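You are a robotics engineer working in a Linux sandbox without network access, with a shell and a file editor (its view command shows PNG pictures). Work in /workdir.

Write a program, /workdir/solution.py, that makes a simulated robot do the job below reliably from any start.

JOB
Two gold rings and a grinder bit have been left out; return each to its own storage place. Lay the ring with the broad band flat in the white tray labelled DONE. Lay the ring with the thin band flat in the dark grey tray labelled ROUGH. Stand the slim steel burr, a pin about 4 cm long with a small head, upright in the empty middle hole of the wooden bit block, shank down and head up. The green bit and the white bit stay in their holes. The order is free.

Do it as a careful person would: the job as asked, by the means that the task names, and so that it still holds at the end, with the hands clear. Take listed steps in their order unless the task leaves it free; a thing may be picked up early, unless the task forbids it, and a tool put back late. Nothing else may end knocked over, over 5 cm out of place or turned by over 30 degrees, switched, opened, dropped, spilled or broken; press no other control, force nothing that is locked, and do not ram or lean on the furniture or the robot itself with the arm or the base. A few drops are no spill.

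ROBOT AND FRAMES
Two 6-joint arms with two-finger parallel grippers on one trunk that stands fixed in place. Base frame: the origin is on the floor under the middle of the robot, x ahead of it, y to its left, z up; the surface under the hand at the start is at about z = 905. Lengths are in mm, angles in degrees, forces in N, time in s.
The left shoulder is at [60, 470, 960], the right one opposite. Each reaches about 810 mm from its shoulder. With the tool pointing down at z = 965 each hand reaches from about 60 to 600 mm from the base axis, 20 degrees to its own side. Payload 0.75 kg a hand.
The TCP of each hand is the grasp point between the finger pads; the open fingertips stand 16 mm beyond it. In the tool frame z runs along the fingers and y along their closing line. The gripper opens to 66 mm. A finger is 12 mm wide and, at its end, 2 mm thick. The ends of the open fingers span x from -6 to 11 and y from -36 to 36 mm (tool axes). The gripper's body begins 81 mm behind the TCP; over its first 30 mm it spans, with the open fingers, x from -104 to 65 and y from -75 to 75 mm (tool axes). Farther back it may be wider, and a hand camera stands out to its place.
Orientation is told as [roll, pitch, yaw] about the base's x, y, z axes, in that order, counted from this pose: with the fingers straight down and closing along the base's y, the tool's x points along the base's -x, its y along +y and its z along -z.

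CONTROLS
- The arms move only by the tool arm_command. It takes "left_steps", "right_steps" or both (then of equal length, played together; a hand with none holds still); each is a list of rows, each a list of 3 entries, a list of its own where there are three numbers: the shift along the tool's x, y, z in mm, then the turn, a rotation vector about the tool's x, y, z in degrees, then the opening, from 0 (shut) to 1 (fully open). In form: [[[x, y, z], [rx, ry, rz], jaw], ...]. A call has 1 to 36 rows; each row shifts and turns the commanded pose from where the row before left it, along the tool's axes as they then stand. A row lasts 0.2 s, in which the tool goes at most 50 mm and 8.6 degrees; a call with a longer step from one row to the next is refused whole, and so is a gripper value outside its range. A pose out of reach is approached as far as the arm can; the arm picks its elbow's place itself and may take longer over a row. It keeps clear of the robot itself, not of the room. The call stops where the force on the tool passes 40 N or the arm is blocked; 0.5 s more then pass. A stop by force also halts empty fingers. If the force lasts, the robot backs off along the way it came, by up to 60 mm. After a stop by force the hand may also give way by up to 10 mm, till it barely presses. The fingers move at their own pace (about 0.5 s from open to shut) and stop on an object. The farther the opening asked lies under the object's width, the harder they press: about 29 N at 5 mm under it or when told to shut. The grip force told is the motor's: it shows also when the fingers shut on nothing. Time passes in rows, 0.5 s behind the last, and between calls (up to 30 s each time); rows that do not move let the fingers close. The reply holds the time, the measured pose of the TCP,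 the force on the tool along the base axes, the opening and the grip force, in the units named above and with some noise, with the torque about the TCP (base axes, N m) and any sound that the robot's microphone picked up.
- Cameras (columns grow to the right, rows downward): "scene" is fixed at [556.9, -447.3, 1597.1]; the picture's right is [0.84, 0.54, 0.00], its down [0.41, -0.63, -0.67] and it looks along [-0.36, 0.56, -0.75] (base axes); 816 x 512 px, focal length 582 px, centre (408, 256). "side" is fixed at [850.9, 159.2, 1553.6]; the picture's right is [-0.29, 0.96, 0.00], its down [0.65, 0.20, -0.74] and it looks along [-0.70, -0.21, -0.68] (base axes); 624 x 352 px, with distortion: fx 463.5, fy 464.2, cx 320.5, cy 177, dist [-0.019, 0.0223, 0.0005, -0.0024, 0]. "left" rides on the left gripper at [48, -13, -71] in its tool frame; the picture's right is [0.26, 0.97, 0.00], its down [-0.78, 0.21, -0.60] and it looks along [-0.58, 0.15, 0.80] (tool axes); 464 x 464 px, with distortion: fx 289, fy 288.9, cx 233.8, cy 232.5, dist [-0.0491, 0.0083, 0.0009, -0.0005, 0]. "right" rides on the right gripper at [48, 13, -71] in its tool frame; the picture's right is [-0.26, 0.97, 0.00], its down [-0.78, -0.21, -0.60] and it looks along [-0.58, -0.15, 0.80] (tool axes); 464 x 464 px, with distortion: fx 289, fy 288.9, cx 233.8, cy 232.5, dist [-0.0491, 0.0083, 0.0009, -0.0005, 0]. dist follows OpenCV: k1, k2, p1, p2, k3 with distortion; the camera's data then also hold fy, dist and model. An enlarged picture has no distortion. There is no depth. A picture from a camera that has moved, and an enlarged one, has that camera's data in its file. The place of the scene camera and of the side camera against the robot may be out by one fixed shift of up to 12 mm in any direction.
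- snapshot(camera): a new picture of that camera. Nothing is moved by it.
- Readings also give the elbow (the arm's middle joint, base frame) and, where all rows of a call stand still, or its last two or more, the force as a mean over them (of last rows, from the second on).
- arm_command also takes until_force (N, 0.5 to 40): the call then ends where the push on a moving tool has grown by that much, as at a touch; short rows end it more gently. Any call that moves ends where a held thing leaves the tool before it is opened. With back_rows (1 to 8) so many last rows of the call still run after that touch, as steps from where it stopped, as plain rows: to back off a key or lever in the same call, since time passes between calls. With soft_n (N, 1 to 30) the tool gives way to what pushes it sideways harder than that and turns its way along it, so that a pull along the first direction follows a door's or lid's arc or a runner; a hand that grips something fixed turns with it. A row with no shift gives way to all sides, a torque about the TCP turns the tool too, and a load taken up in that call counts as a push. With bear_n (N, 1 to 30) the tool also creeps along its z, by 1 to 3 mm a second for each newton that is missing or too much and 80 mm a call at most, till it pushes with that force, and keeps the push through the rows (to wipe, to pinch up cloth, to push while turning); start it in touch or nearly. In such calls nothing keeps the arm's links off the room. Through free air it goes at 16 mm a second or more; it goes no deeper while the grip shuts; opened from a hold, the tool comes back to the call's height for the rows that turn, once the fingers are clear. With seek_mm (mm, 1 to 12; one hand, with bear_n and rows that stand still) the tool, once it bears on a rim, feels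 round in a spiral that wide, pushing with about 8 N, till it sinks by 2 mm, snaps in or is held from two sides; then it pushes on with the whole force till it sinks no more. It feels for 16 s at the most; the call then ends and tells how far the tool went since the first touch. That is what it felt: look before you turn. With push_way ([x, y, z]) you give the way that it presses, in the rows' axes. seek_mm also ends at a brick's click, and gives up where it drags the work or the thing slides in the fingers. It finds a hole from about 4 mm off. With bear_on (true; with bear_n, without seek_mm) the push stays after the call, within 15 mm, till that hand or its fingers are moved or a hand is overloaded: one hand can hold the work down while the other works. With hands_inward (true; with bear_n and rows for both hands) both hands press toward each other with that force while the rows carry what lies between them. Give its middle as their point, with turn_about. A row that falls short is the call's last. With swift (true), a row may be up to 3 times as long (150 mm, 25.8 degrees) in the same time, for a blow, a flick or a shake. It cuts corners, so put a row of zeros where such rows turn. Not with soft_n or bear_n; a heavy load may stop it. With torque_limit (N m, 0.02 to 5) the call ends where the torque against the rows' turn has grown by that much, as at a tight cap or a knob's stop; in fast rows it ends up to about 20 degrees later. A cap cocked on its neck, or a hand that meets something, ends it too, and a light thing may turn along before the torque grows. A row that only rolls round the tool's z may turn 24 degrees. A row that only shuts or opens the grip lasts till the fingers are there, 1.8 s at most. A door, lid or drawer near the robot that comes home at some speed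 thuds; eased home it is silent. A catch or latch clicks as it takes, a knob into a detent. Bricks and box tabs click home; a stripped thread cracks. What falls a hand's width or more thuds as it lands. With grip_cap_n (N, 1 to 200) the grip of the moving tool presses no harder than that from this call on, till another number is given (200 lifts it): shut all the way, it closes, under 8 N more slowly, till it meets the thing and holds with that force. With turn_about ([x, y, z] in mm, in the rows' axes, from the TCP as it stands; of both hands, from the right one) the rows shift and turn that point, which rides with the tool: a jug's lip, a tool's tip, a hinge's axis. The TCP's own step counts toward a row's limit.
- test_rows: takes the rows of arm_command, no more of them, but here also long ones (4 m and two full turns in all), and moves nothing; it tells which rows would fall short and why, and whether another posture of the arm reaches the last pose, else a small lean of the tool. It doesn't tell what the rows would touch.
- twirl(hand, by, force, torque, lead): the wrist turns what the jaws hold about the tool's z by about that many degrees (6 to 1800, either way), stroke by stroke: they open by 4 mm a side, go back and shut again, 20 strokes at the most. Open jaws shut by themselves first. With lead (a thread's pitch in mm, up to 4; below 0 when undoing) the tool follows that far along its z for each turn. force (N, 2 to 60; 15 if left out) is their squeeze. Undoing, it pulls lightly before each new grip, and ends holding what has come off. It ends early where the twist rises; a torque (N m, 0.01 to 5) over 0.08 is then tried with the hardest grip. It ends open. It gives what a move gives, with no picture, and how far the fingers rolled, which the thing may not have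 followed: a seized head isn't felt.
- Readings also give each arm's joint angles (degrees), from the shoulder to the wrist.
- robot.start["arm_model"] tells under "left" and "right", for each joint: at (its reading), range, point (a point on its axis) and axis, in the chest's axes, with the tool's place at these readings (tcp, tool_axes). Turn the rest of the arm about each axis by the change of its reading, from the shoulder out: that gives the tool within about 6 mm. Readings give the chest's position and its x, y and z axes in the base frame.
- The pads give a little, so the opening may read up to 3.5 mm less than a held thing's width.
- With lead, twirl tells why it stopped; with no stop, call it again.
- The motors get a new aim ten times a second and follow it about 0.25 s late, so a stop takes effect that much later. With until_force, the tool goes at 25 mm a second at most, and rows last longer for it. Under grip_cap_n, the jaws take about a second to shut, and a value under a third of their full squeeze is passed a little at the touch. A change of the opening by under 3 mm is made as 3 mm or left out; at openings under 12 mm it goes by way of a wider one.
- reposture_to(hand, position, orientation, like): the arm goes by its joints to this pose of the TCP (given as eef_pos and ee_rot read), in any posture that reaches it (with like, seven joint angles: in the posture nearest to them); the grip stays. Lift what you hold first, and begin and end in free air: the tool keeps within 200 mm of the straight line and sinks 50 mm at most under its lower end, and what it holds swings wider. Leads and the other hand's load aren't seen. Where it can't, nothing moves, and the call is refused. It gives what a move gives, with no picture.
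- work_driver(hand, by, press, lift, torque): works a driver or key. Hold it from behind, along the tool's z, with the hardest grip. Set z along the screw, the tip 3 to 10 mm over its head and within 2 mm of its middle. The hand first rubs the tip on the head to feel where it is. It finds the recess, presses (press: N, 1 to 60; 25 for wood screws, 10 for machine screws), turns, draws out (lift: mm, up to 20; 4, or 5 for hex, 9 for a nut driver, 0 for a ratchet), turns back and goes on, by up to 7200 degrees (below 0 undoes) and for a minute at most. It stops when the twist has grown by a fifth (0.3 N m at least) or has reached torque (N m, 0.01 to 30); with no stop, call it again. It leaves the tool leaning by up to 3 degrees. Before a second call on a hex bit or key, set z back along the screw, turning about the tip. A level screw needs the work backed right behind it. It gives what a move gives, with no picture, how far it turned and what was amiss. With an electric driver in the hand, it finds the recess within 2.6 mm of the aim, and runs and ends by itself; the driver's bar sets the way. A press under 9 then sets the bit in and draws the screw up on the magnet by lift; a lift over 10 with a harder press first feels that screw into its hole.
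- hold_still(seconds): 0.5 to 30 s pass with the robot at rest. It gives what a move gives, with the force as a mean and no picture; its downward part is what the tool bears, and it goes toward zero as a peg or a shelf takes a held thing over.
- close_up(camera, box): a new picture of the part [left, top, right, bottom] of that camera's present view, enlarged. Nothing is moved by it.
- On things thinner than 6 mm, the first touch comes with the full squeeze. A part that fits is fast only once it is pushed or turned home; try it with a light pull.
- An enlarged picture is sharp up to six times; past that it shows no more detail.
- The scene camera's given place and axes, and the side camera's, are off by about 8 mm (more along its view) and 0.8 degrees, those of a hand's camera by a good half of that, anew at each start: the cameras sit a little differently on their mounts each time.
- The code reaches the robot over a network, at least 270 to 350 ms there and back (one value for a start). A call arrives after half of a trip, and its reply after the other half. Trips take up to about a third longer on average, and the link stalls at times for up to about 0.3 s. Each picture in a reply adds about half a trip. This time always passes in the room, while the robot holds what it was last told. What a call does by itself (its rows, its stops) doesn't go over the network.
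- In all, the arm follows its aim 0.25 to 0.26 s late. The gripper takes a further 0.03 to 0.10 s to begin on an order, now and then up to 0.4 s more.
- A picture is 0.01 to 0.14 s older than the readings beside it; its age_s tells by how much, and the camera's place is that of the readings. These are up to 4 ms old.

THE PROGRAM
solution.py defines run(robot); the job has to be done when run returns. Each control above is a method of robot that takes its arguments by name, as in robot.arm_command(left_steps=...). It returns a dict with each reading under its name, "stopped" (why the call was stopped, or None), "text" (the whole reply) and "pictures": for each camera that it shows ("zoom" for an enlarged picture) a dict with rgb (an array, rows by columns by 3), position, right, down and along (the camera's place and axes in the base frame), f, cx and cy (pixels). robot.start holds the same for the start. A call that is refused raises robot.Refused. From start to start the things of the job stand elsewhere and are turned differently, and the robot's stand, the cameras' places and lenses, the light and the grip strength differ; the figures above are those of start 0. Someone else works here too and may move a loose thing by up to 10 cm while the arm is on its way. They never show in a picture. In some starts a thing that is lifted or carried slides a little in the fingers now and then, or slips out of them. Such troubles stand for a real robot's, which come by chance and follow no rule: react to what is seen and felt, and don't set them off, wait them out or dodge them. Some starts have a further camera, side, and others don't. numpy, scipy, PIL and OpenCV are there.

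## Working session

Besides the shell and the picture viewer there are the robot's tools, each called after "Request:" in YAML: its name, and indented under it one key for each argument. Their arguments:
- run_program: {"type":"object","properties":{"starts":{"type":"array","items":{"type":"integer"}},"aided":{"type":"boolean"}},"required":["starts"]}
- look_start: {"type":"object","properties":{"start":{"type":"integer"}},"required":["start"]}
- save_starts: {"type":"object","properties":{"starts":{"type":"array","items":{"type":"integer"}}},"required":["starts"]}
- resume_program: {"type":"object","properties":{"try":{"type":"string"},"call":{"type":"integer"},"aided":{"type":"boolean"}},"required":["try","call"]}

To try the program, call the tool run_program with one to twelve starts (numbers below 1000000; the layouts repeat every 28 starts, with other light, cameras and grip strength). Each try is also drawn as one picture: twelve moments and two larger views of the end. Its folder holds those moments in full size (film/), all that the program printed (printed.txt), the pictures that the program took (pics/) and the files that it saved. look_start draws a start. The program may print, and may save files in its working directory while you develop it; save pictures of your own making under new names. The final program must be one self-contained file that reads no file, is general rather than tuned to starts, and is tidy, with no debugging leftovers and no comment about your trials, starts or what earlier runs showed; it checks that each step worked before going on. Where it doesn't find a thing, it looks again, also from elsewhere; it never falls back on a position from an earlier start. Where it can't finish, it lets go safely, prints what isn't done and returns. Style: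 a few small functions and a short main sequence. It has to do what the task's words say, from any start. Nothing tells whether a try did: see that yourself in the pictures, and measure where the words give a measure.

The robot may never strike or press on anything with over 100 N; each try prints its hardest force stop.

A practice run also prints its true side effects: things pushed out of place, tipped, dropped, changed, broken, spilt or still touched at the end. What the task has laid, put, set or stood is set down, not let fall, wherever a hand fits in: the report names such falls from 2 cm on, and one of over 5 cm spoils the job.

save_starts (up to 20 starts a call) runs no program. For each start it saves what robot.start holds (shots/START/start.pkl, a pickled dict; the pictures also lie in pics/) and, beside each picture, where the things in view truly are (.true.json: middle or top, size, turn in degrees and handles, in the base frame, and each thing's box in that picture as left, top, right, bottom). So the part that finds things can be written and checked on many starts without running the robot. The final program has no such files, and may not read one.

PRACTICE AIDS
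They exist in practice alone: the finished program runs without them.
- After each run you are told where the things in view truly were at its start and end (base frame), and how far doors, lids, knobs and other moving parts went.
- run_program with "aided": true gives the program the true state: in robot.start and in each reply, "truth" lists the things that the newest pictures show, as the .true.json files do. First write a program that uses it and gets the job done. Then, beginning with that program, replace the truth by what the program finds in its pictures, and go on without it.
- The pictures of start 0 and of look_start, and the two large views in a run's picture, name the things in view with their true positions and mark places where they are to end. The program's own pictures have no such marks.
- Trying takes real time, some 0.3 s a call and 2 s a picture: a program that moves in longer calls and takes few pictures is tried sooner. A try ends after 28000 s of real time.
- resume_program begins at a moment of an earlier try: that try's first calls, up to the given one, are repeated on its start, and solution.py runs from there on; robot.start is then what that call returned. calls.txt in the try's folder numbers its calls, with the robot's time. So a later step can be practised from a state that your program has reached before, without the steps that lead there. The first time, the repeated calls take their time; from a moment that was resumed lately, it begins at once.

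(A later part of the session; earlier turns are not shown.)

```bash
cd /workdir && ls dev runs | head -150 && cat dev/core.py
```

```text
dev:
a10.py
a2.py
a3.py
a4.py
a5.py
a6.py
a7.py
a8.py
a9.py
base.py
brief.py
cell0.py
core.py
e1.py
e10.py
e11.py
e12.py
e2.py
e3.py
e4.py
e5.py
e6.py
e7.py
e8.py
e9.py
job.py
ld.py
mont.py
old
rig.py
see.py
show.py
spy.py
summ.py

runs:
003_start0
004_start0
004_start2
004_start4
005_start0
005_start4
005_start6
006_start0
007_start0
007_start4
007_start6
008_start0
008_start5
008_start8
009_start0
009_start5
009_start8
010_start0
010_start8
011_start0
011_start8
012_start0
012_start12
012_start8
013_start0
013_start12
013_start8
014_start0
014_start12
014_start6
015_start12
015_start4
015_start5
016_start1
016_start20
016_start8
016_start9
017_start11
017_start15
017_start2
017_start21
017_start24
017_start26
017_start3
017_start7
017_start8
017_start9
import itertools
from collections import namedtuple

import cv2
import numpy as np
from scipy.optimize import least_squares
from scipy.spatial.transform import Rotation

BENCH = 905.0                        # height of the bench top
UP = np.array([0.0, 0.0, 1.0])
DOWN_POSE = np.diag([-1.0, 1.0, -1.0])
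TIP = np.array([2.5, 0.0, 16.0])     # middle of the fingers' ends, tool frame
TIP_HALF = 5.0                       # half the width of a finger's end
FULL_OPEN = 66.0
JOINTS = [0, 1, 3, 4, 5, 6]          # the readings' entries that are real joints
FRICTION = np.radians([0.15, 0.80, 0.36, 0.15, 0.2, 0.15])   # how far a joint trails its command


class Trouble(Exception):
    """A step did not work out."""


# ---------------------------------------------------------------- geometry

def unit(v):
    return v / np.linalg.norm(v, axis=-1, keepdims=True)


def turn(vector):
    """Rotation matrix of a rotation vector in degrees."""
    return cv2.Rodrigues(np.radians(np.asarray(vector, float)))[0]


def turn_of(matrix):
    return Rotation.from_matrix(matrix).as_rotvec(degrees=True)


def way(heading):
    return np.array([np.cos(np.radians(heading)), np.sin(np.radians(heading)), 0.0])


def heading_of(v):
    return np.degrees(np.arctan2(v[1], v[0]))


def wrap(angle, period=360.0):
    return (angle + period / 2) % period - period / 2


def at_height(point, height):
    return np.array([point[0], point[1], BENCH + height])


def tool_axes(heading, lean=0.0):
    """The fingers lean from straight down toward the heading; the camera is on their rear side."""
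    return turn(heading * UP) @ turn([0, -lean, 0]) @ DOWN_POSE


def angles_of(axes):
    heading = heading_of(axes[:, 1]) - 90
    return np.array([heading, np.degrees(np.arctan2(axes[:, 2] @ way(heading), -axes[2, 2]))])


def pose_at(point, height, heading, lean=0.0):
    """A pose is the fingertips' place followed by the hand's heading and lean."""
    return np.r_[at_height(point, height), heading, lean]


def between(poses, pace, swing):
    """Steps of at most `pace` mm and `swing` degrees from the first pose through the others."""
    legs = [(a, b, max(np.linalg.norm((b - a)[:3]) / pace, np.linalg.norm((b - a)[3:]) / swing))
            for a, b in zip(poses, poses[1:])]
    return np.vstack([np.linspace(a, b, int(count) + 2)[1:] for a, b, count in legs])


def nearest_to(lines):
    """The point nearest to some lines, each given by a point and a direction."""
    across = [np.eye(3) - np.outer(ray, ray) for _, ray in lines]
    return np.linalg.solve(sum(across), sum(a @ point for a, (point, _) in zip(across, lines)))


def grid(us, vs):
    return np.stack(np.meshgrid(us, vs, indexing="ij"), -1)


class View:
    """A picture with its camera; `hidden` holds convex bodies (corner lists) that block it."""

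    def __init__(self, picture, place, axes, hidden=()):
        self.rgb, self.place, self.axes = picture["rgb"], place, axes
        self.focal = np.array([picture["f"], picture.get("fy", picture["f"])])
        self.centre = np.array([picture["cx"], picture["cy"]])
        self.k1, self.k2 = picture.get("dist", [0, 0])[:2]
        self.free = np.ones(self.rgb.shape[:2], np.uint8)
        for corners in hidden:
            outline = np.clip(self.pixels(corners, False), -2e4, 2e4).astype(np.int32)
            cv2.fillConvexPoly(self.free, cv2.convexHull(outline), 0)

    def lens(self, xy):
        r2 = np.minimum((xy ** 2).sum(-1, keepdims=True), 2.0)
        return 1 + self.k1 * r2 + self.k2 * r2 ** 2

    def pixels(self, points, distort=True):
        d = (points - self.place) @ self.axes
        xy = d[..., :2] / np.maximum(d[..., 2:], 1.0)
        return self.centre + self.focal * xy * (self.lens(xy) if distort else 1)

    def rays(self, pixels):
        seen = xy = (pixels - self.centre) / self.focal
        for _ in range(4):
            xy = seen / self.lens(xy)
        return unit(np.concatenate([xy, np.ones_like(xy[..., :1])], -1) @ self.axes.T)

    def sample(self, points):
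        """Colours at a grid of points, and which of them are in sight."""
        uv = (self.pixels(points) - 0.5).astype(np.float32)
        rgb = cv2.remap(self.rgb.astype(np.float32), uv, None, cv2.INTER_LINEAR, borderMode=cv2.BORDER_REPLICATE)
        return rgb, cv2.remap(self.free, uv, None, cv2.INTER_NEAREST) > 0


class Plan:
    """A view redrawn on a plane; unless told otherwise it is level, with rows along x and columns along y."""

    def __init__(self, view, middle, half, step, ways=np.eye(3)[:2]):
        half = np.broadcast_to(half, 2)
        self.step, self.ways, self.origin = step, ways, middle - half @ ways
        self.points = self.point(grid(*[np.arange(int(2 * h / step) + 1) for h in half]))
        self.rgb, self.seen = view.sample(self.points)
        self.log = np.log(self.rgb + 8)

    def point(self, index):
        return self.origin + np.asarray(index) * self.step @ self.ways


def hit(place, rays, z):
    return place + rays * (z - place[..., 2:]) / rays[..., 2:]


def blur(image, sigma):
    return cv2.GaussianBlur(np.asarray(image, np.float32), (0, 0), sigma)


def shrink(mask, radius):
    return cv2.erode(mask.astype(np.uint8), np.ones((2 * radius + 1,) * 2, np.uint8)) > 0


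def peak(scores):
    """Sub-pixel index and value of a map's highest point."""
    index = np.array(np.unravel_index(np.argmax(scores), scores.shape))
    top, fine = scores[tuple(index)], index.astype(float)
    for axis, step in enumerate(np.eye(scores.ndim, dtype=int)):
        if 0 < index[axis] < scores.shape[axis] - 1:
            low, high = scores[tuple(index - step)], scores[tuple(index + step)]
            fine[axis] += 0.5 * (high - low) / max(2 * top - low - high, 1e-9)
    return fine, top


# ---------------------------------------------------------------- the arms

class Chain:
    """Kinematics of one arm in the frame of its readings."""

    def __init__(self, start, name):
        model, chest = start["arm_model"][name], np.array(start["chest position"])
        self.home = np.radians(np.array(model["at"])[JOINTS])
        self.limits = np.radians(np.array(model["range"])[JOINTS])
        self.points = np.array(model["point"])[JOINTS] + chest
        self.axes = unit(np.array(model["axis"])[JOINTS])
        self.tcp = np.array(model["tcp"]) + chest
        self.tool = Rotation.from_matrix(np.array(model["tool_axes"]).T).as_matrix()

    def pose(self, joints):
        """TCP, tool axes and Jacobian."""
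        rot, shift, axes, points = np.eye(3), np.zeros(3), [], []
        for axis, point, angle in zip(self.axes, self.points, joints - self.home):
            axes.append(rot @ axis)
            points.append(rot @ point + shift)
            rot = rot @ cv2.Rodrigues(axis * angle)[0]
            shift = points[-1] - rot @ point
        tcp, axes = rot @ self.tcp + shift, np.array(axes)
        return tcp, rot @ self.tool, np.vstack([np.cross(axes, tcp - np.array(points)).T, axes.T])

    def solve(self, tcp, axes, joints):
        """The posture nearest to `joints` that has this pose, or None."""
        for _ in range(25):
            now, now_axes, jacobian = self.pose(joints)
            error = np.r_[tcp - now, np.radians(turn_of(axes @ now_axes.T))]
            if np.abs(error * [1, 1, 1, 300, 300, 300]).max() < 0.01:
                return joints
            step = np.linalg.lstsq(jacobian, error, rcond=None)[0]
            joints = joints + step / max(1.0, np.abs(step).max() / 0.3)
        return None

    def easy(self, joints):
        """Is the posture well inside the ranges, with neither elbow nor wrist straight?"""
        if joints is None:
            return False
        room = np.minimum(joints - self.limits[:, 0], self.limits[:, 1] - joints)
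        return np.degrees(room).min() > 4 and np.degrees(joints[[2, 4]]).min() > 18


class Hand:
    """One arm with its camera. Places are those of the fingertips, corrected by the calibration."""

    def __init__(self, robot, name):
        self.robot, self.name, self.side = robot, name, 1 if name == "left" else -1
        self.chain = Chain(robot.start, name)
        self.shoulder = self.chain.points[1]
        self.bias, self.offset = np.eye(3), np.zeros(3)
        self.jaw, self.sag, self.play, self.lag = FULL_OPEN, np.zeros(6), FRICTION, 0.0
        self.read(robot.start)
        self.commanded, self.angles, self.aim = (self.tcp, DOWN_POSE), np.zeros(2), self.joints
        self.picture, self.given = robot.start["pictures"][name], []
        self.mount, self.mount_axes = self.given_mount(self.picture)

    def read(self, reply):
        self.tcp = np.array(reply[self.name + "_eef_pos"])
        self.read_axes = Rotation.from_euler("xyz", reply[self.name + "_ee_rot"], degrees=True).as_matrix() @ DOWN_POSE
        self.joints = np.radians(np.array(reply[self.name + "_joint angles"])[JOINTS])
        self.opening = reply[self.name + "_opening"]

    @property
    def axes(self):
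        return self.bias @ self.read_axes

    @property
    def tip(self):
        return self.tcp + self.offset + self.axes @ TIP

    @property
    def pose(self):
        return np.r_[self.tip, self.angles]

    @property
    def holding(self):
        return self.jaw == 0 and self.opening > 0.7

    def posture(self, tip, axes, near):
        return self.chain.solve(tip - self.offset - axes @ TIP, self.bias.T @ axes, near)

    def route(self, poses):
        """The present posture and those that follow for these poses, as far as they are in reach."""
        path = [self.posture(self.tip, self.axes, self.joints)]
        for step in poses:
            joints = self.posture(step[:3], tool_axes(*step[3:]), path[-1])
            if joints is None:
                break
            path.append(joints)

    def reaches(self, *poses):
        steps = between([self.pose, *poses], 60.0, 12.0)
        path = self.route(steps)
        return len(path) > len(steps) and all(map(self.chain.easy, path[2:]))

    def send(self, postures):
        rows = []
        for joints in postures:
            (before, before_axes), self.commanded = self.commanded, self.chain.pose(joints)[:2]
            rows.append([(before_axes.T @ (self.commanded[0] - before)).tolist(),
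                         turn_of(before_axes.T @ self.commanded[1]).tolist(), self.jaw / FULL_OPEN])
        for first in range(0, len(rows), 36):
            reply = self.robot.arm_command(**{self.name + "_steps": rows[first:first + 36]})
            self.read(reply)
            if reply["stopped"]:
                self.commanded, self.aim = (self.tcp, self.read_axes), self.joints
                self.angles = self.angles + wrap(angles_of(self.axes) - self.angles)
                raise Trouble(f"the {self.name} arm stopped: {reply['stopped']}")

    def move(self, goal, pace=30.0):
        """A straight move through free air. Each joint is led by what it trails, which the move also learns."""
        steps = between([self.pose, goal], pace, 5.5)
        path = self.route(steps)
        if len(path) <= len(steps):
            raise Trouble(f"the {self.name} arm does not reach {goal[:3].round()}")
        ways = np.clip(np.degrees(np.diff(path, axis=0)) * len(steps) / 0.15, -1, 1)
        led = list(path[1:] + self.sag + ways * self.play)
        self.angles, self.aim = goal[3:], path[-1] + self.sag
        self.send(led + [led[-1], self.aim])
        miss = path[-1] - self.route([])[0]
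        self.sag = np.clip(self.sag + 0.3 * miss, -0.03, 0.03)
        self.play = np.clip(self.play + 0.3 * miss * ways[-1], 0.5 * FRICTION, 1.8 * FRICTION)

    def shift(self, by, pace=10.0):
        self.move(self.pose + np.r_[by, 0, 0], pace)

    def nod(self, height):
        """Go up or down to a height by the shoulder alone, so that friction keeps the other joints put."""
        shoulder, rise = np.eye(6)[1], height - self.tip[2]
        step = (rise - self.lag * (rise < 0)) / self.chain.pose(self.joints)[2][2, 1]
        self.aim = self.aim + shoulder * (self.route([])[0] + self.sag + step - self.aim)
        led = [self.aim + shoulder * (np.sign(step) * self.play - left * step) for left in (0.75, 0.5, 0.25, 0, 0)]
        self.send(led + [self.aim])

    def touch(self, step=2.5, most=32.0):
        """Sink in short steps until the hand stays behind its command: it then rests on something."""
        self.lag, lags = 0.0, []
        for height in self.tip[2] - np.arange(step, most, step):
            before = self.tip[2]
            self.nod(height)
            lags.append(self.tip[2] - height)
            if len(lags) > 2 and lags[-1] > np.mean(sorted(lags)[:2]) + 1.2 * step and before - self.tip[2] < 0.4 * step:
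                self.lag = np.median(lags[:-2])
                say('   lags', np.array(lags))
                return
        raise Trouble(f"the {self.name} hand finds nothing under it")

    def grip(self, opening):
        self.jaw = opening
        self.send([self.aim] * 3)

    def given_mount(self, picture):
        """Place and axes of the camera in the tool frame, as a picture and the readings give them."""
        return self.read_axes.T @ (picture["position"] - self.tcp), self.read_axes.T @ camera_axes(picture)

    def view_of(self, picture):
        """The picture with its camera placed by the calibration and the fingers masked."""
        self.given.append(self.given_mount(picture))
        place, self.mount_axes = (np.mean(part, 0) for part in zip(*self.given))
        self.read_axes = camera_axes(picture) @ self.mount_axes.T
        self.tcp = picture["position"] - self.read_axes @ place
        tcp, axes = self.tcp + self.offset, self.axes
        fingers = [self.tip + finger(self.opening, side, 0.6) @ axes.T for side in (-1, 1)]
        view = View(picture, tcp + axes @ self.mount, axes @ self.mount_axes, fingers)
        view.tcp, view.tool = tcp, axes
        return view

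    def look(self, point=None, half=None):
        """A whole picture, or a close-up that shows `half` mm to each side of the point."""
        if point is None:
            return self.view_of(self.robot.snapshot(camera=self.name)["pictures"][self.name])
        place = self.tcp + self.offset + self.axes @ self.mount
        whole = View(self.picture, place, self.axes @ self.mount_axes)
        size = np.array(whole.rgb.shape[1::-1])
        reach = np.clip(half * whole.focal[0] / ((point - place) @ whole.axes[:, 2]), size.min() / 12, size.min() / 2)
        middle = np.clip(whole.pixels(point), reach, size - reach)
        box = np.r_[middle - reach, middle + reach].round().astype(int).tolist()
        return self.view_of(self.robot.close_up(camera=self.name, box=box)["pictures"]["zoom"])


def camera_axes(picture):
    return Rotation.from_matrix(np.array([picture["right"], picture["down"], picture["along"]]).T).as_matrix()


def finger(opening, side, margin=0.0):
    """Corners of one finger, from the fingertips' middle, in tool axes."""
    return np.array([[x * (half + margin), side * (opening / 2 + y), z]
                     for half, inner, outer, z in ((TIP_HALF, 0, 2, margin), (12, 0, 9, -20), (27, 6, 24, -62), (27, 4, 40, -80))
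                     for x in (-1, 1) for y in (inner - margin, outer + margin)])


# ---------------------------------------------------------------- calibration

def fingertip_rays(hand, view):
    """Rays, in tool axes, to the inner near corners of the two open fingertips."""
    flat = grid(np.arange(-25, 25, 0.1), np.arange(-55, 55, 0.1))
    points = np.concatenate([flat, np.full_like(flat[..., :1], TIP[2])], -1)
    grey = view.sample(view.tcp + points @ view.tool.T)[0].mean(-1)
    rays = []
    for side in (-1, 1):
        black = np.median(grey[:60, ::-side][:, :30])
        dark = grey < black + 0.35 * (np.median(grey[300:]) - black)
        labels = cv2.connectedComponents(dark.astype(np.uint8))[1]
        own = labels == np.bincount(labels[:60, ::-side][:, :30].ravel()).argmax()
        own &= dark & (side * flat[..., 1] > 15)
        if not own.any():
            return None
        corner = points[own][np.argmax(points[own] @ [1, -0.6 * side, 0])]
        rays.append(unit(corner - hand.mount))
    return rays


def calibrate_mount(hand, views):
    """Place the camera in the tool frame by where it sees the fingertips; two views must agree."""
    corners = [TIP + [TIP_HALF, side * hand.opening / 2, 0] for side in (-1, 1)]
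    mounts = [nearest_to(list(zip(corners, rays))) for rays in (fingertip_rays(hand, view) for view in views) if rays]
    say('mounts', np.array(mounts) - hand.mount)
    pairs = itertools.combinations([m for m in mounts if np.linalg.norm(m - hand.mount) < 12], 2)
    pair = min(pairs, key=lambda pair: np.linalg.norm(pair[0] - pair[1]), default=[hand.mount])
    hand.mount = np.mean(pair, 0)
    for view in views:
        view.place = view.tcp + view.tool @ hand.mount


def texture(view):
    """The bench's fine pattern, seen from above, and where that is valid."""
    plan = Plan(view, [400, 0, BENCH], (200, 500), 1.0)
    grey = plan.log.mean(-1)
    near = np.linalg.norm(plan.points - view.place, axis=-1) < 1.5 * (view.place[2] - BENCH)
    valid = shrink(plan.seen & near & (grey > np.median(grey[plan.seen & near]) - 0.7), 3)
    fine = blur(grey, 1.2) - blur(grey * valid, 7) / (blur(valid, 7) + 1e-3)
    return plan, np.clip(fine, -0.04, 0.04) * valid, valid


def matches(first, second, half=18, reach=22):
    """Pairs of plan points at which two textures show the same patch."""
    (plan, one, valid), (_, two, valid_two) = first, second
    both, edge, pairs = valid & valid_two, half + reach, []
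    for i, j in itertools.product(*[range(edge, n - edge, 12) for n in one.shape]):
        patch = np.s_[i - half:i + half, j - half:j + half]
        if both[patch].mean() > 0.85:
            index, score = peak(cv2.matchTemplate(two[i - edge:i + edge, j - edge:j + edge], one[patch], cv2.TM_CCOEFF_NORMED))
            if score > 0.55:
                pairs.append([plan.point([i, j]), plan.point(index - reach + [i, j])])
    return np.array(pairs).reshape(-1, 2, 3)


def calibrate_bias(hand, views):
    """Find the tilt and height error of the readings: the bench must look alike from all places."""
    textures = [texture(view) for view in views]
    links = [(i, j, matches(textures[i], textures[j])) for i, j in itertools.combinations(range(len(views)), 2)]

    def errors(x):
        each, gaps = x[4:].reshape(-1, 6), []

        def on_bench(k, points):
            view, rot = views[k], turn(x[:3] + each[k, :3])
            place = view.tcp + rot @ (view.place - view.tcp) + each[k, 3:] + x[3] * UP
            return hit(place, (points - view.place) @ rot.T, BENCH)[:, :2]

        for i, j, pairs in links:
            gap = (on_bench(i, pairs[:, 0]) - on_bench(j, pairs[:, 1])).ravel()
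            gaps.append(np.sign(gap) * np.sqrt(np.log1p((gap / 0.6) ** 2)))
        return np.r_[np.concatenate(gaps), x[:4] / [4, 4, 4, 8], (each / [0.2, 0.2, 0.2, 0.6, 0.6, 0.6]).ravel()]

    fit = least_squares(errors, np.zeros(4 + 6 * len(views)))
    hand.bias, hand.offset = turn(fit.x[:3]) @ hand.bias, hand.offset + fit.x[3] * UP
    say('bias', fit.x[:4], [len(l[2]) for l in links])
    for view in views:
        rot, view.tcp = turn(fit.x[:3]), view.tcp + fit.x[3] * UP
        view.tool, view.axes = rot @ view.tool, rot @ view.axes
        view.place = view.tcp + view.tool @ hand.mount
```

```bash
cd /workdir && cat dev/see.py && cat dev/cell0.py && cat dev/spy.py
```

```text
# ---------------------------------------------------------------- seeing

def stroke(points, weight=1.0):
    """Line segments through some points and their mirror images: rows of start, end and weight."""
    z = np.array(points, float) @ [1, 1j]
    return np.array([[a, b, weight] for line in (z, z.conj()) for a, b in zip(line, line[1:])])


def arc(radius, span):
    return [radius * way(angle)[:2] for angle in np.linspace(0, span / 2, 9)]


HEAD = np.array([(6.8, 1.5), (8.8, 2.6), (11.5, 3.0), (15, 2.3), (19, 0.4)])
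BURR = np.vstack([stroke([(-19, 1.5), (6.8, 1.5)]), stroke([(-19, 0), (-19, 1.3)], 4), stroke(HEAD, 1.3)]
                 + [stroke(HEAD * [1, k], 0.3) for k in (0.25, 0.5, 0.75)]
                 + [stroke([(21 * end, y), (30 * end, y)], -0.5) for end in (-1, 1) for y in (0.7, 1.5)])
HOLE_RIM = stroke(arc(1.75, 200))
SHANK_END = np.vstack([stroke([(-4, 1.5), (-0.3, 1.5)]), stroke([(-0.1, 1.3), (0.35, 0.5), (0.35, 0)], 2),
                       stroke([(1.2, 1.5), (4, 1.5)], -1)])


def edges(plan, sigma, faint):
    """Edge strength (0 to 1) with the doubled direction as its phase."""
    smooth = blur(plan.log, sigma / plan.step)
    square = ((np.gradient(smooth, axis=0) + 1j * np.gradient(smooth, axis=1)) ** 2).mean(-1) / plan.step ** 2
    return square / (np.abs(square) + faint ** 2) * shrink(plan.seen, int(2 * sigma / plan.step) + 1)


def correlate(image, kernel):
    return cv2.filter2D(np.float32(image), -1, np.float32(kernel), borderType=cv2.BORDER_CONSTANT)


def follow(field, outline, heading, step):
    """For each point of a plan, how well the edges follow an outline laid there."""
    ends, weights = outline[:, :2] * np.exp(1j * np.radians(heading)) / step, outline[:, 2].real
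    radius = int(np.abs(ends).max()) + 2
    kernel = np.zeros((2 * radius + 1,) * 2, complex)
    for (a, b), weight in zip(ends, weights):
        points = np.linspace(a, b, int(2 * abs(b - a)) + 2)
        index = (np.round([points.real, points.imag]) + radius).astype(int)
        np.add.at(kernel, tuple(index), -weight * (b - a) ** 2 / abs(b - a) / len(points))
    kernel /= np.abs(ends[:, 1] - ends[:, 0]) @ np.maximum(weights, 0)
    return correlate(field.real, kernel.real) + correlate(field.imag, kernel.imag)


Thing = namedtuple("Thing", "score place heading")
BANDS = {"broad ring": (0.3, 5.7), "thin ring": (0.8, 2.6)}     # heights between which a ring is at its widest


def warmth(plan):
    red = plan.log[..., 0] - plan.log[..., 2]
    return np.where(plan.seen, red, np.median(red[plan.seen]) if plan.seen.any() else 0).astype(np.float32)


def best_near(plan, scores, around, within):
    index, score = peak(np.where(np.linalg.norm((plan.points - around)[..., :2], axis=-1) < within, scores, -1))
    return index, score


def ring_in(view, name, guess, within):
    """Match the warm-coloured shape that a ring lying flat has from this side."""
    plan = Plan(view, guess.place, within + 18, 0.25)
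    slant = (guess.place - view.place)[:2] / (view.place - guess.place)[2]
    spots = grid(*[np.arange(-18, 18.1, plan.step)] * 2)
    shape = np.any([np.abs(np.linalg.norm(spots - z * slant, axis=-1) - 8.65) < 0.85 for z in np.linspace(*BANDS[name], 9)], 0)
    scores = cv2.matchTemplate(blur(warmth(plan), 1), blur(shape, 1), cv2.TM_CCOEFF_NORMED)
    index, score = best_near(plan, np.pad(scores, len(shape) // 2), guess.place, within)
    return Thing(score, plan.point(index), 0.0)


def burr_in(view, name, guess, within):
    plan = Plan(view, guess.place + 2.4 * UP, within + 24, 0.25)
    field, headings = edges(plan, 0.25, 0.2), guess.heading + np.arange(-15, 16, 3)
    index, score = best_near(plan, np.array([follow(field, BURR, h, plan.step) for h in headings]), guess.place, within)
    return Thing(score, plan.point(index[1:]) - 2.4 * UP, headings[0] + 3 * index[0])


def hole_in(view, around, within):
    plan = Plan(view, around, within + 3, 0.1)
    scores = follow(edges(plan, 0.15, 0.2), HOLE_RIM, heading_of(view.place - around), plan.step)
    index, score = best_near(plan, scores, around, within)
    return Thing(score, plan.point(index), 0.0)


def shank_end_in(view, end, shank, within):
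    """Where the held burr's shank ends, from the fingertips in tool axes."""
    around, along = view.tcp + view.tool @ (TIP + end), view.tool @ shank
    across = unit(np.cross(along, around - view.place))
    plan = Plan(view, around, np.add(within, 5), 0.1, np.array([along, across]))
    index, score = peak(follow(edges(plan, 0.12, 0.2), SHANK_END, 0, plan.step)[50:-50, 50:-50])
    return Thing(score, view.tool.T @ (plan.point(index + 50) - view.tcp) - TIP, 0.0)


def viewpoint(hand, point, height):
    ahead = outward(hand, point)
    return pose_at(point - 90 * way(ahead), height, ahead)


TRUE = {'broad ring':'broad cast ring','thin ring':'rough ring','white tray':'white ring tray','grey tray':'grey ring tray','block':'wooden bit block','burr':'steel burr bit'}
class Cell:
    def __init__(self, robot):
        self.robot = robot
        self.hands, self.things, self.active, self.held = [Hand(robot, "left"), Hand(robot, "right")], {}, None, None
        for hand in self.hands:
            self.park(hand)
    def park(self, hand):
        travel(hand, pose_at([260, 380 * hand.side], 170, 0))
    def take(self, hand):
        if self.active not in (None, hand):
            self.park(self.active)
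        self.active = hand
        return hand
    def others(self, name):
        return {other: thing for other, thing in self.things.items() if other != name}
    def nearest_hand(self, *names):
        return min(self.hands, key=lambda hand: max(np.linalg.norm(self.things[name].place - hand.shoulder) for name in names))
    def true(self, name):
        t = SEEN[TRUE[name]]
        return Thing(1.0, at_height(t['centre'], 0), burr_heading(t) if name == 'burr' else 0.0 if 'ring' in name else t['yaw'])
    def survey(self, calibrate=False):
        for hand in self.hands:
            self.take(hand); views = []
            for x, y in [(200, 270), (350, 330), (350, 130), (200, 70)]:
                travel(hand, pose_at([x, y * hand.side], 170, 0)); views.append(hand.look())
            if calibrate:
                calibrate_mount(hand, views); calibrate_bias(hand, views)
            for v in views: keep('survey', v, hand=hand.name, mount=hand.mount, opening=hand.opening)
        self.things = {name: self.true(name) for name in TRUE}
    def sight(self, hand, name, within, tag='sight'):
        guess = self.things[name]
        if 'tray' in name:
            keep('check', hand.look(), name=name, guess=tuple(guess), hand=hand.name); return guess
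        view = keep(tag, hand.look(guess.place, within + (22 if name == 'burr' else 14)), name=name, guess=tuple(guess), hand=hand.name)
        thing = (burr_in if name == 'burr' else ring_in)(view, name, guess, within)
        say(' ', tag, name, round(thing.score, 2), thing.place, round(thing.heading, 1))
        if thing.score < 0.3: raise Trouble(f'{name} not seen')
        self.things[name] = thing
        return thing
    def find(self, name, hand):
        self.take(hand)
        for k in range(3):
            guess = self.things[name]
            if hand.tip[2] < BENCH + HIGH - 5: travel(hand, lifted(hand.pose, HIGH))
            hand.jaw = FULL_OPEN
            travel(hand, viewpoint(hand, guess.place, HIGH))
            keep('whole', hand.look(), name=name, guess=tuple(guess), hand=hand.name)
            self.things[name] = g = self.true(name)
            if np.linalg.norm(g.place - guess.place) < 35: break
            say(' find', name, g.place, 'off', g.place - guess.place)
        if name == 'block':
            v = keep('close', hand.look(at_height(g.place, 25), 65), name=name, guess=tuple(g), hand=hand.name)
            h = hole_in(v, at_height(g.place, 20), 22); say('  block hole', round(h.score, 2), h.place - g.place)
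            if h.score > 0.6: self.things[name] = g._replace(place=at_height(h.place, 0))
        if name == 'burr':
            v = keep('wide', hand.look(g.place, 50), name=name, guess=tuple(g), hand=hand.name)
            self.things[name] = max((burr_in(v, name, g._replace(heading=g.heading + d), 25) for d in ((0,) if abs(g.heading) < 3 else range(0, 360, 30))), key=lambda t: t.score)
        if name == 'burr' or 'ring' in name: self.sight(hand, name, 15.0 if name == 'burr' else 30.0, 'close')
        return self.things[name]
    def burr_stands(self):
        return SEEN['steel burr bit']['tilt'] < 12
def burr_heading(t):
    return wrap(t['yaw'] - 90)


import pickle as _pickle, time as _time, traceback as _tb
_out = open("log.txt", "w")
_KEPT, SEEN, _NOW = [], {}, {}
np.set_printoptions(precision=2, suppress=True, linewidth=200)
def say(*a):
    print(*a, file=_out, flush=True)
def tr(n='steel burr bit'):
    t = SEEN.get(n); return t and (t['centre'], t['tilt'])
class Spy:
    def __init__(s, robot):
        s.robot, s.start, s.Refused, s.n = robot, robot.start, robot.Refused, 0
        s.note(robot.start)
    def note(s, r):
        if 'clock' in r: _NOW['clock'] = r['clock']
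        for t in r.get('truth') or []:
            if 'centre' in t:
                o = SEEN.get(t['name']); SEEN[t['name']] = t
                if o and np.linalg.norm(np.subtract(o['centre'], t['centre'])) > 8 and t['name'] in ('white ring tray','grey ring tray','wooden bit block'): say('   MOVED', t['name'], o['centre'], t['centre'])
    def __getattr__(s, name):
        f = getattr(s.robot, name)
        def call(**kw):
            r = f(**kw); s.n += 1; s.note(r)
            if r.get("stopped"): say("   STOP call", s.n, r["stopped"], r.get('left_eef_pos'), r.get('right_eef_pos'))
            if "sound" in r["text"] or "hear" in r["text"] or "short" in r["text"]: say("   NOTE", s.n, [l for l in r["text"].split("\n") if "sound" in l or "hear" in l or "short" in l])
            return r
        return call
def keep(tag, view, **more):
    d = dict(view.__dict__); d["rgb"] = cv2.imencode(".png", view.rgb)[1]; d["free"] = cv2.imencode(".png", view.free)[1]
    _KEPT.append((tag, d, dict(more, truth=dict(SEEN))))
    return view
_run = run
def run(robot):
    t = _time.time()
    try:
        _run(Spy(robot))
    except Exception:
        say(_tb.format_exc()); print(_tb.format_exc()[-300:])
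    say("real time", round(_time.time() - t), "cpu", round(_time.process_time()))
    _pickle.dump(_KEPT, open("views.pkl", "wb"))
```

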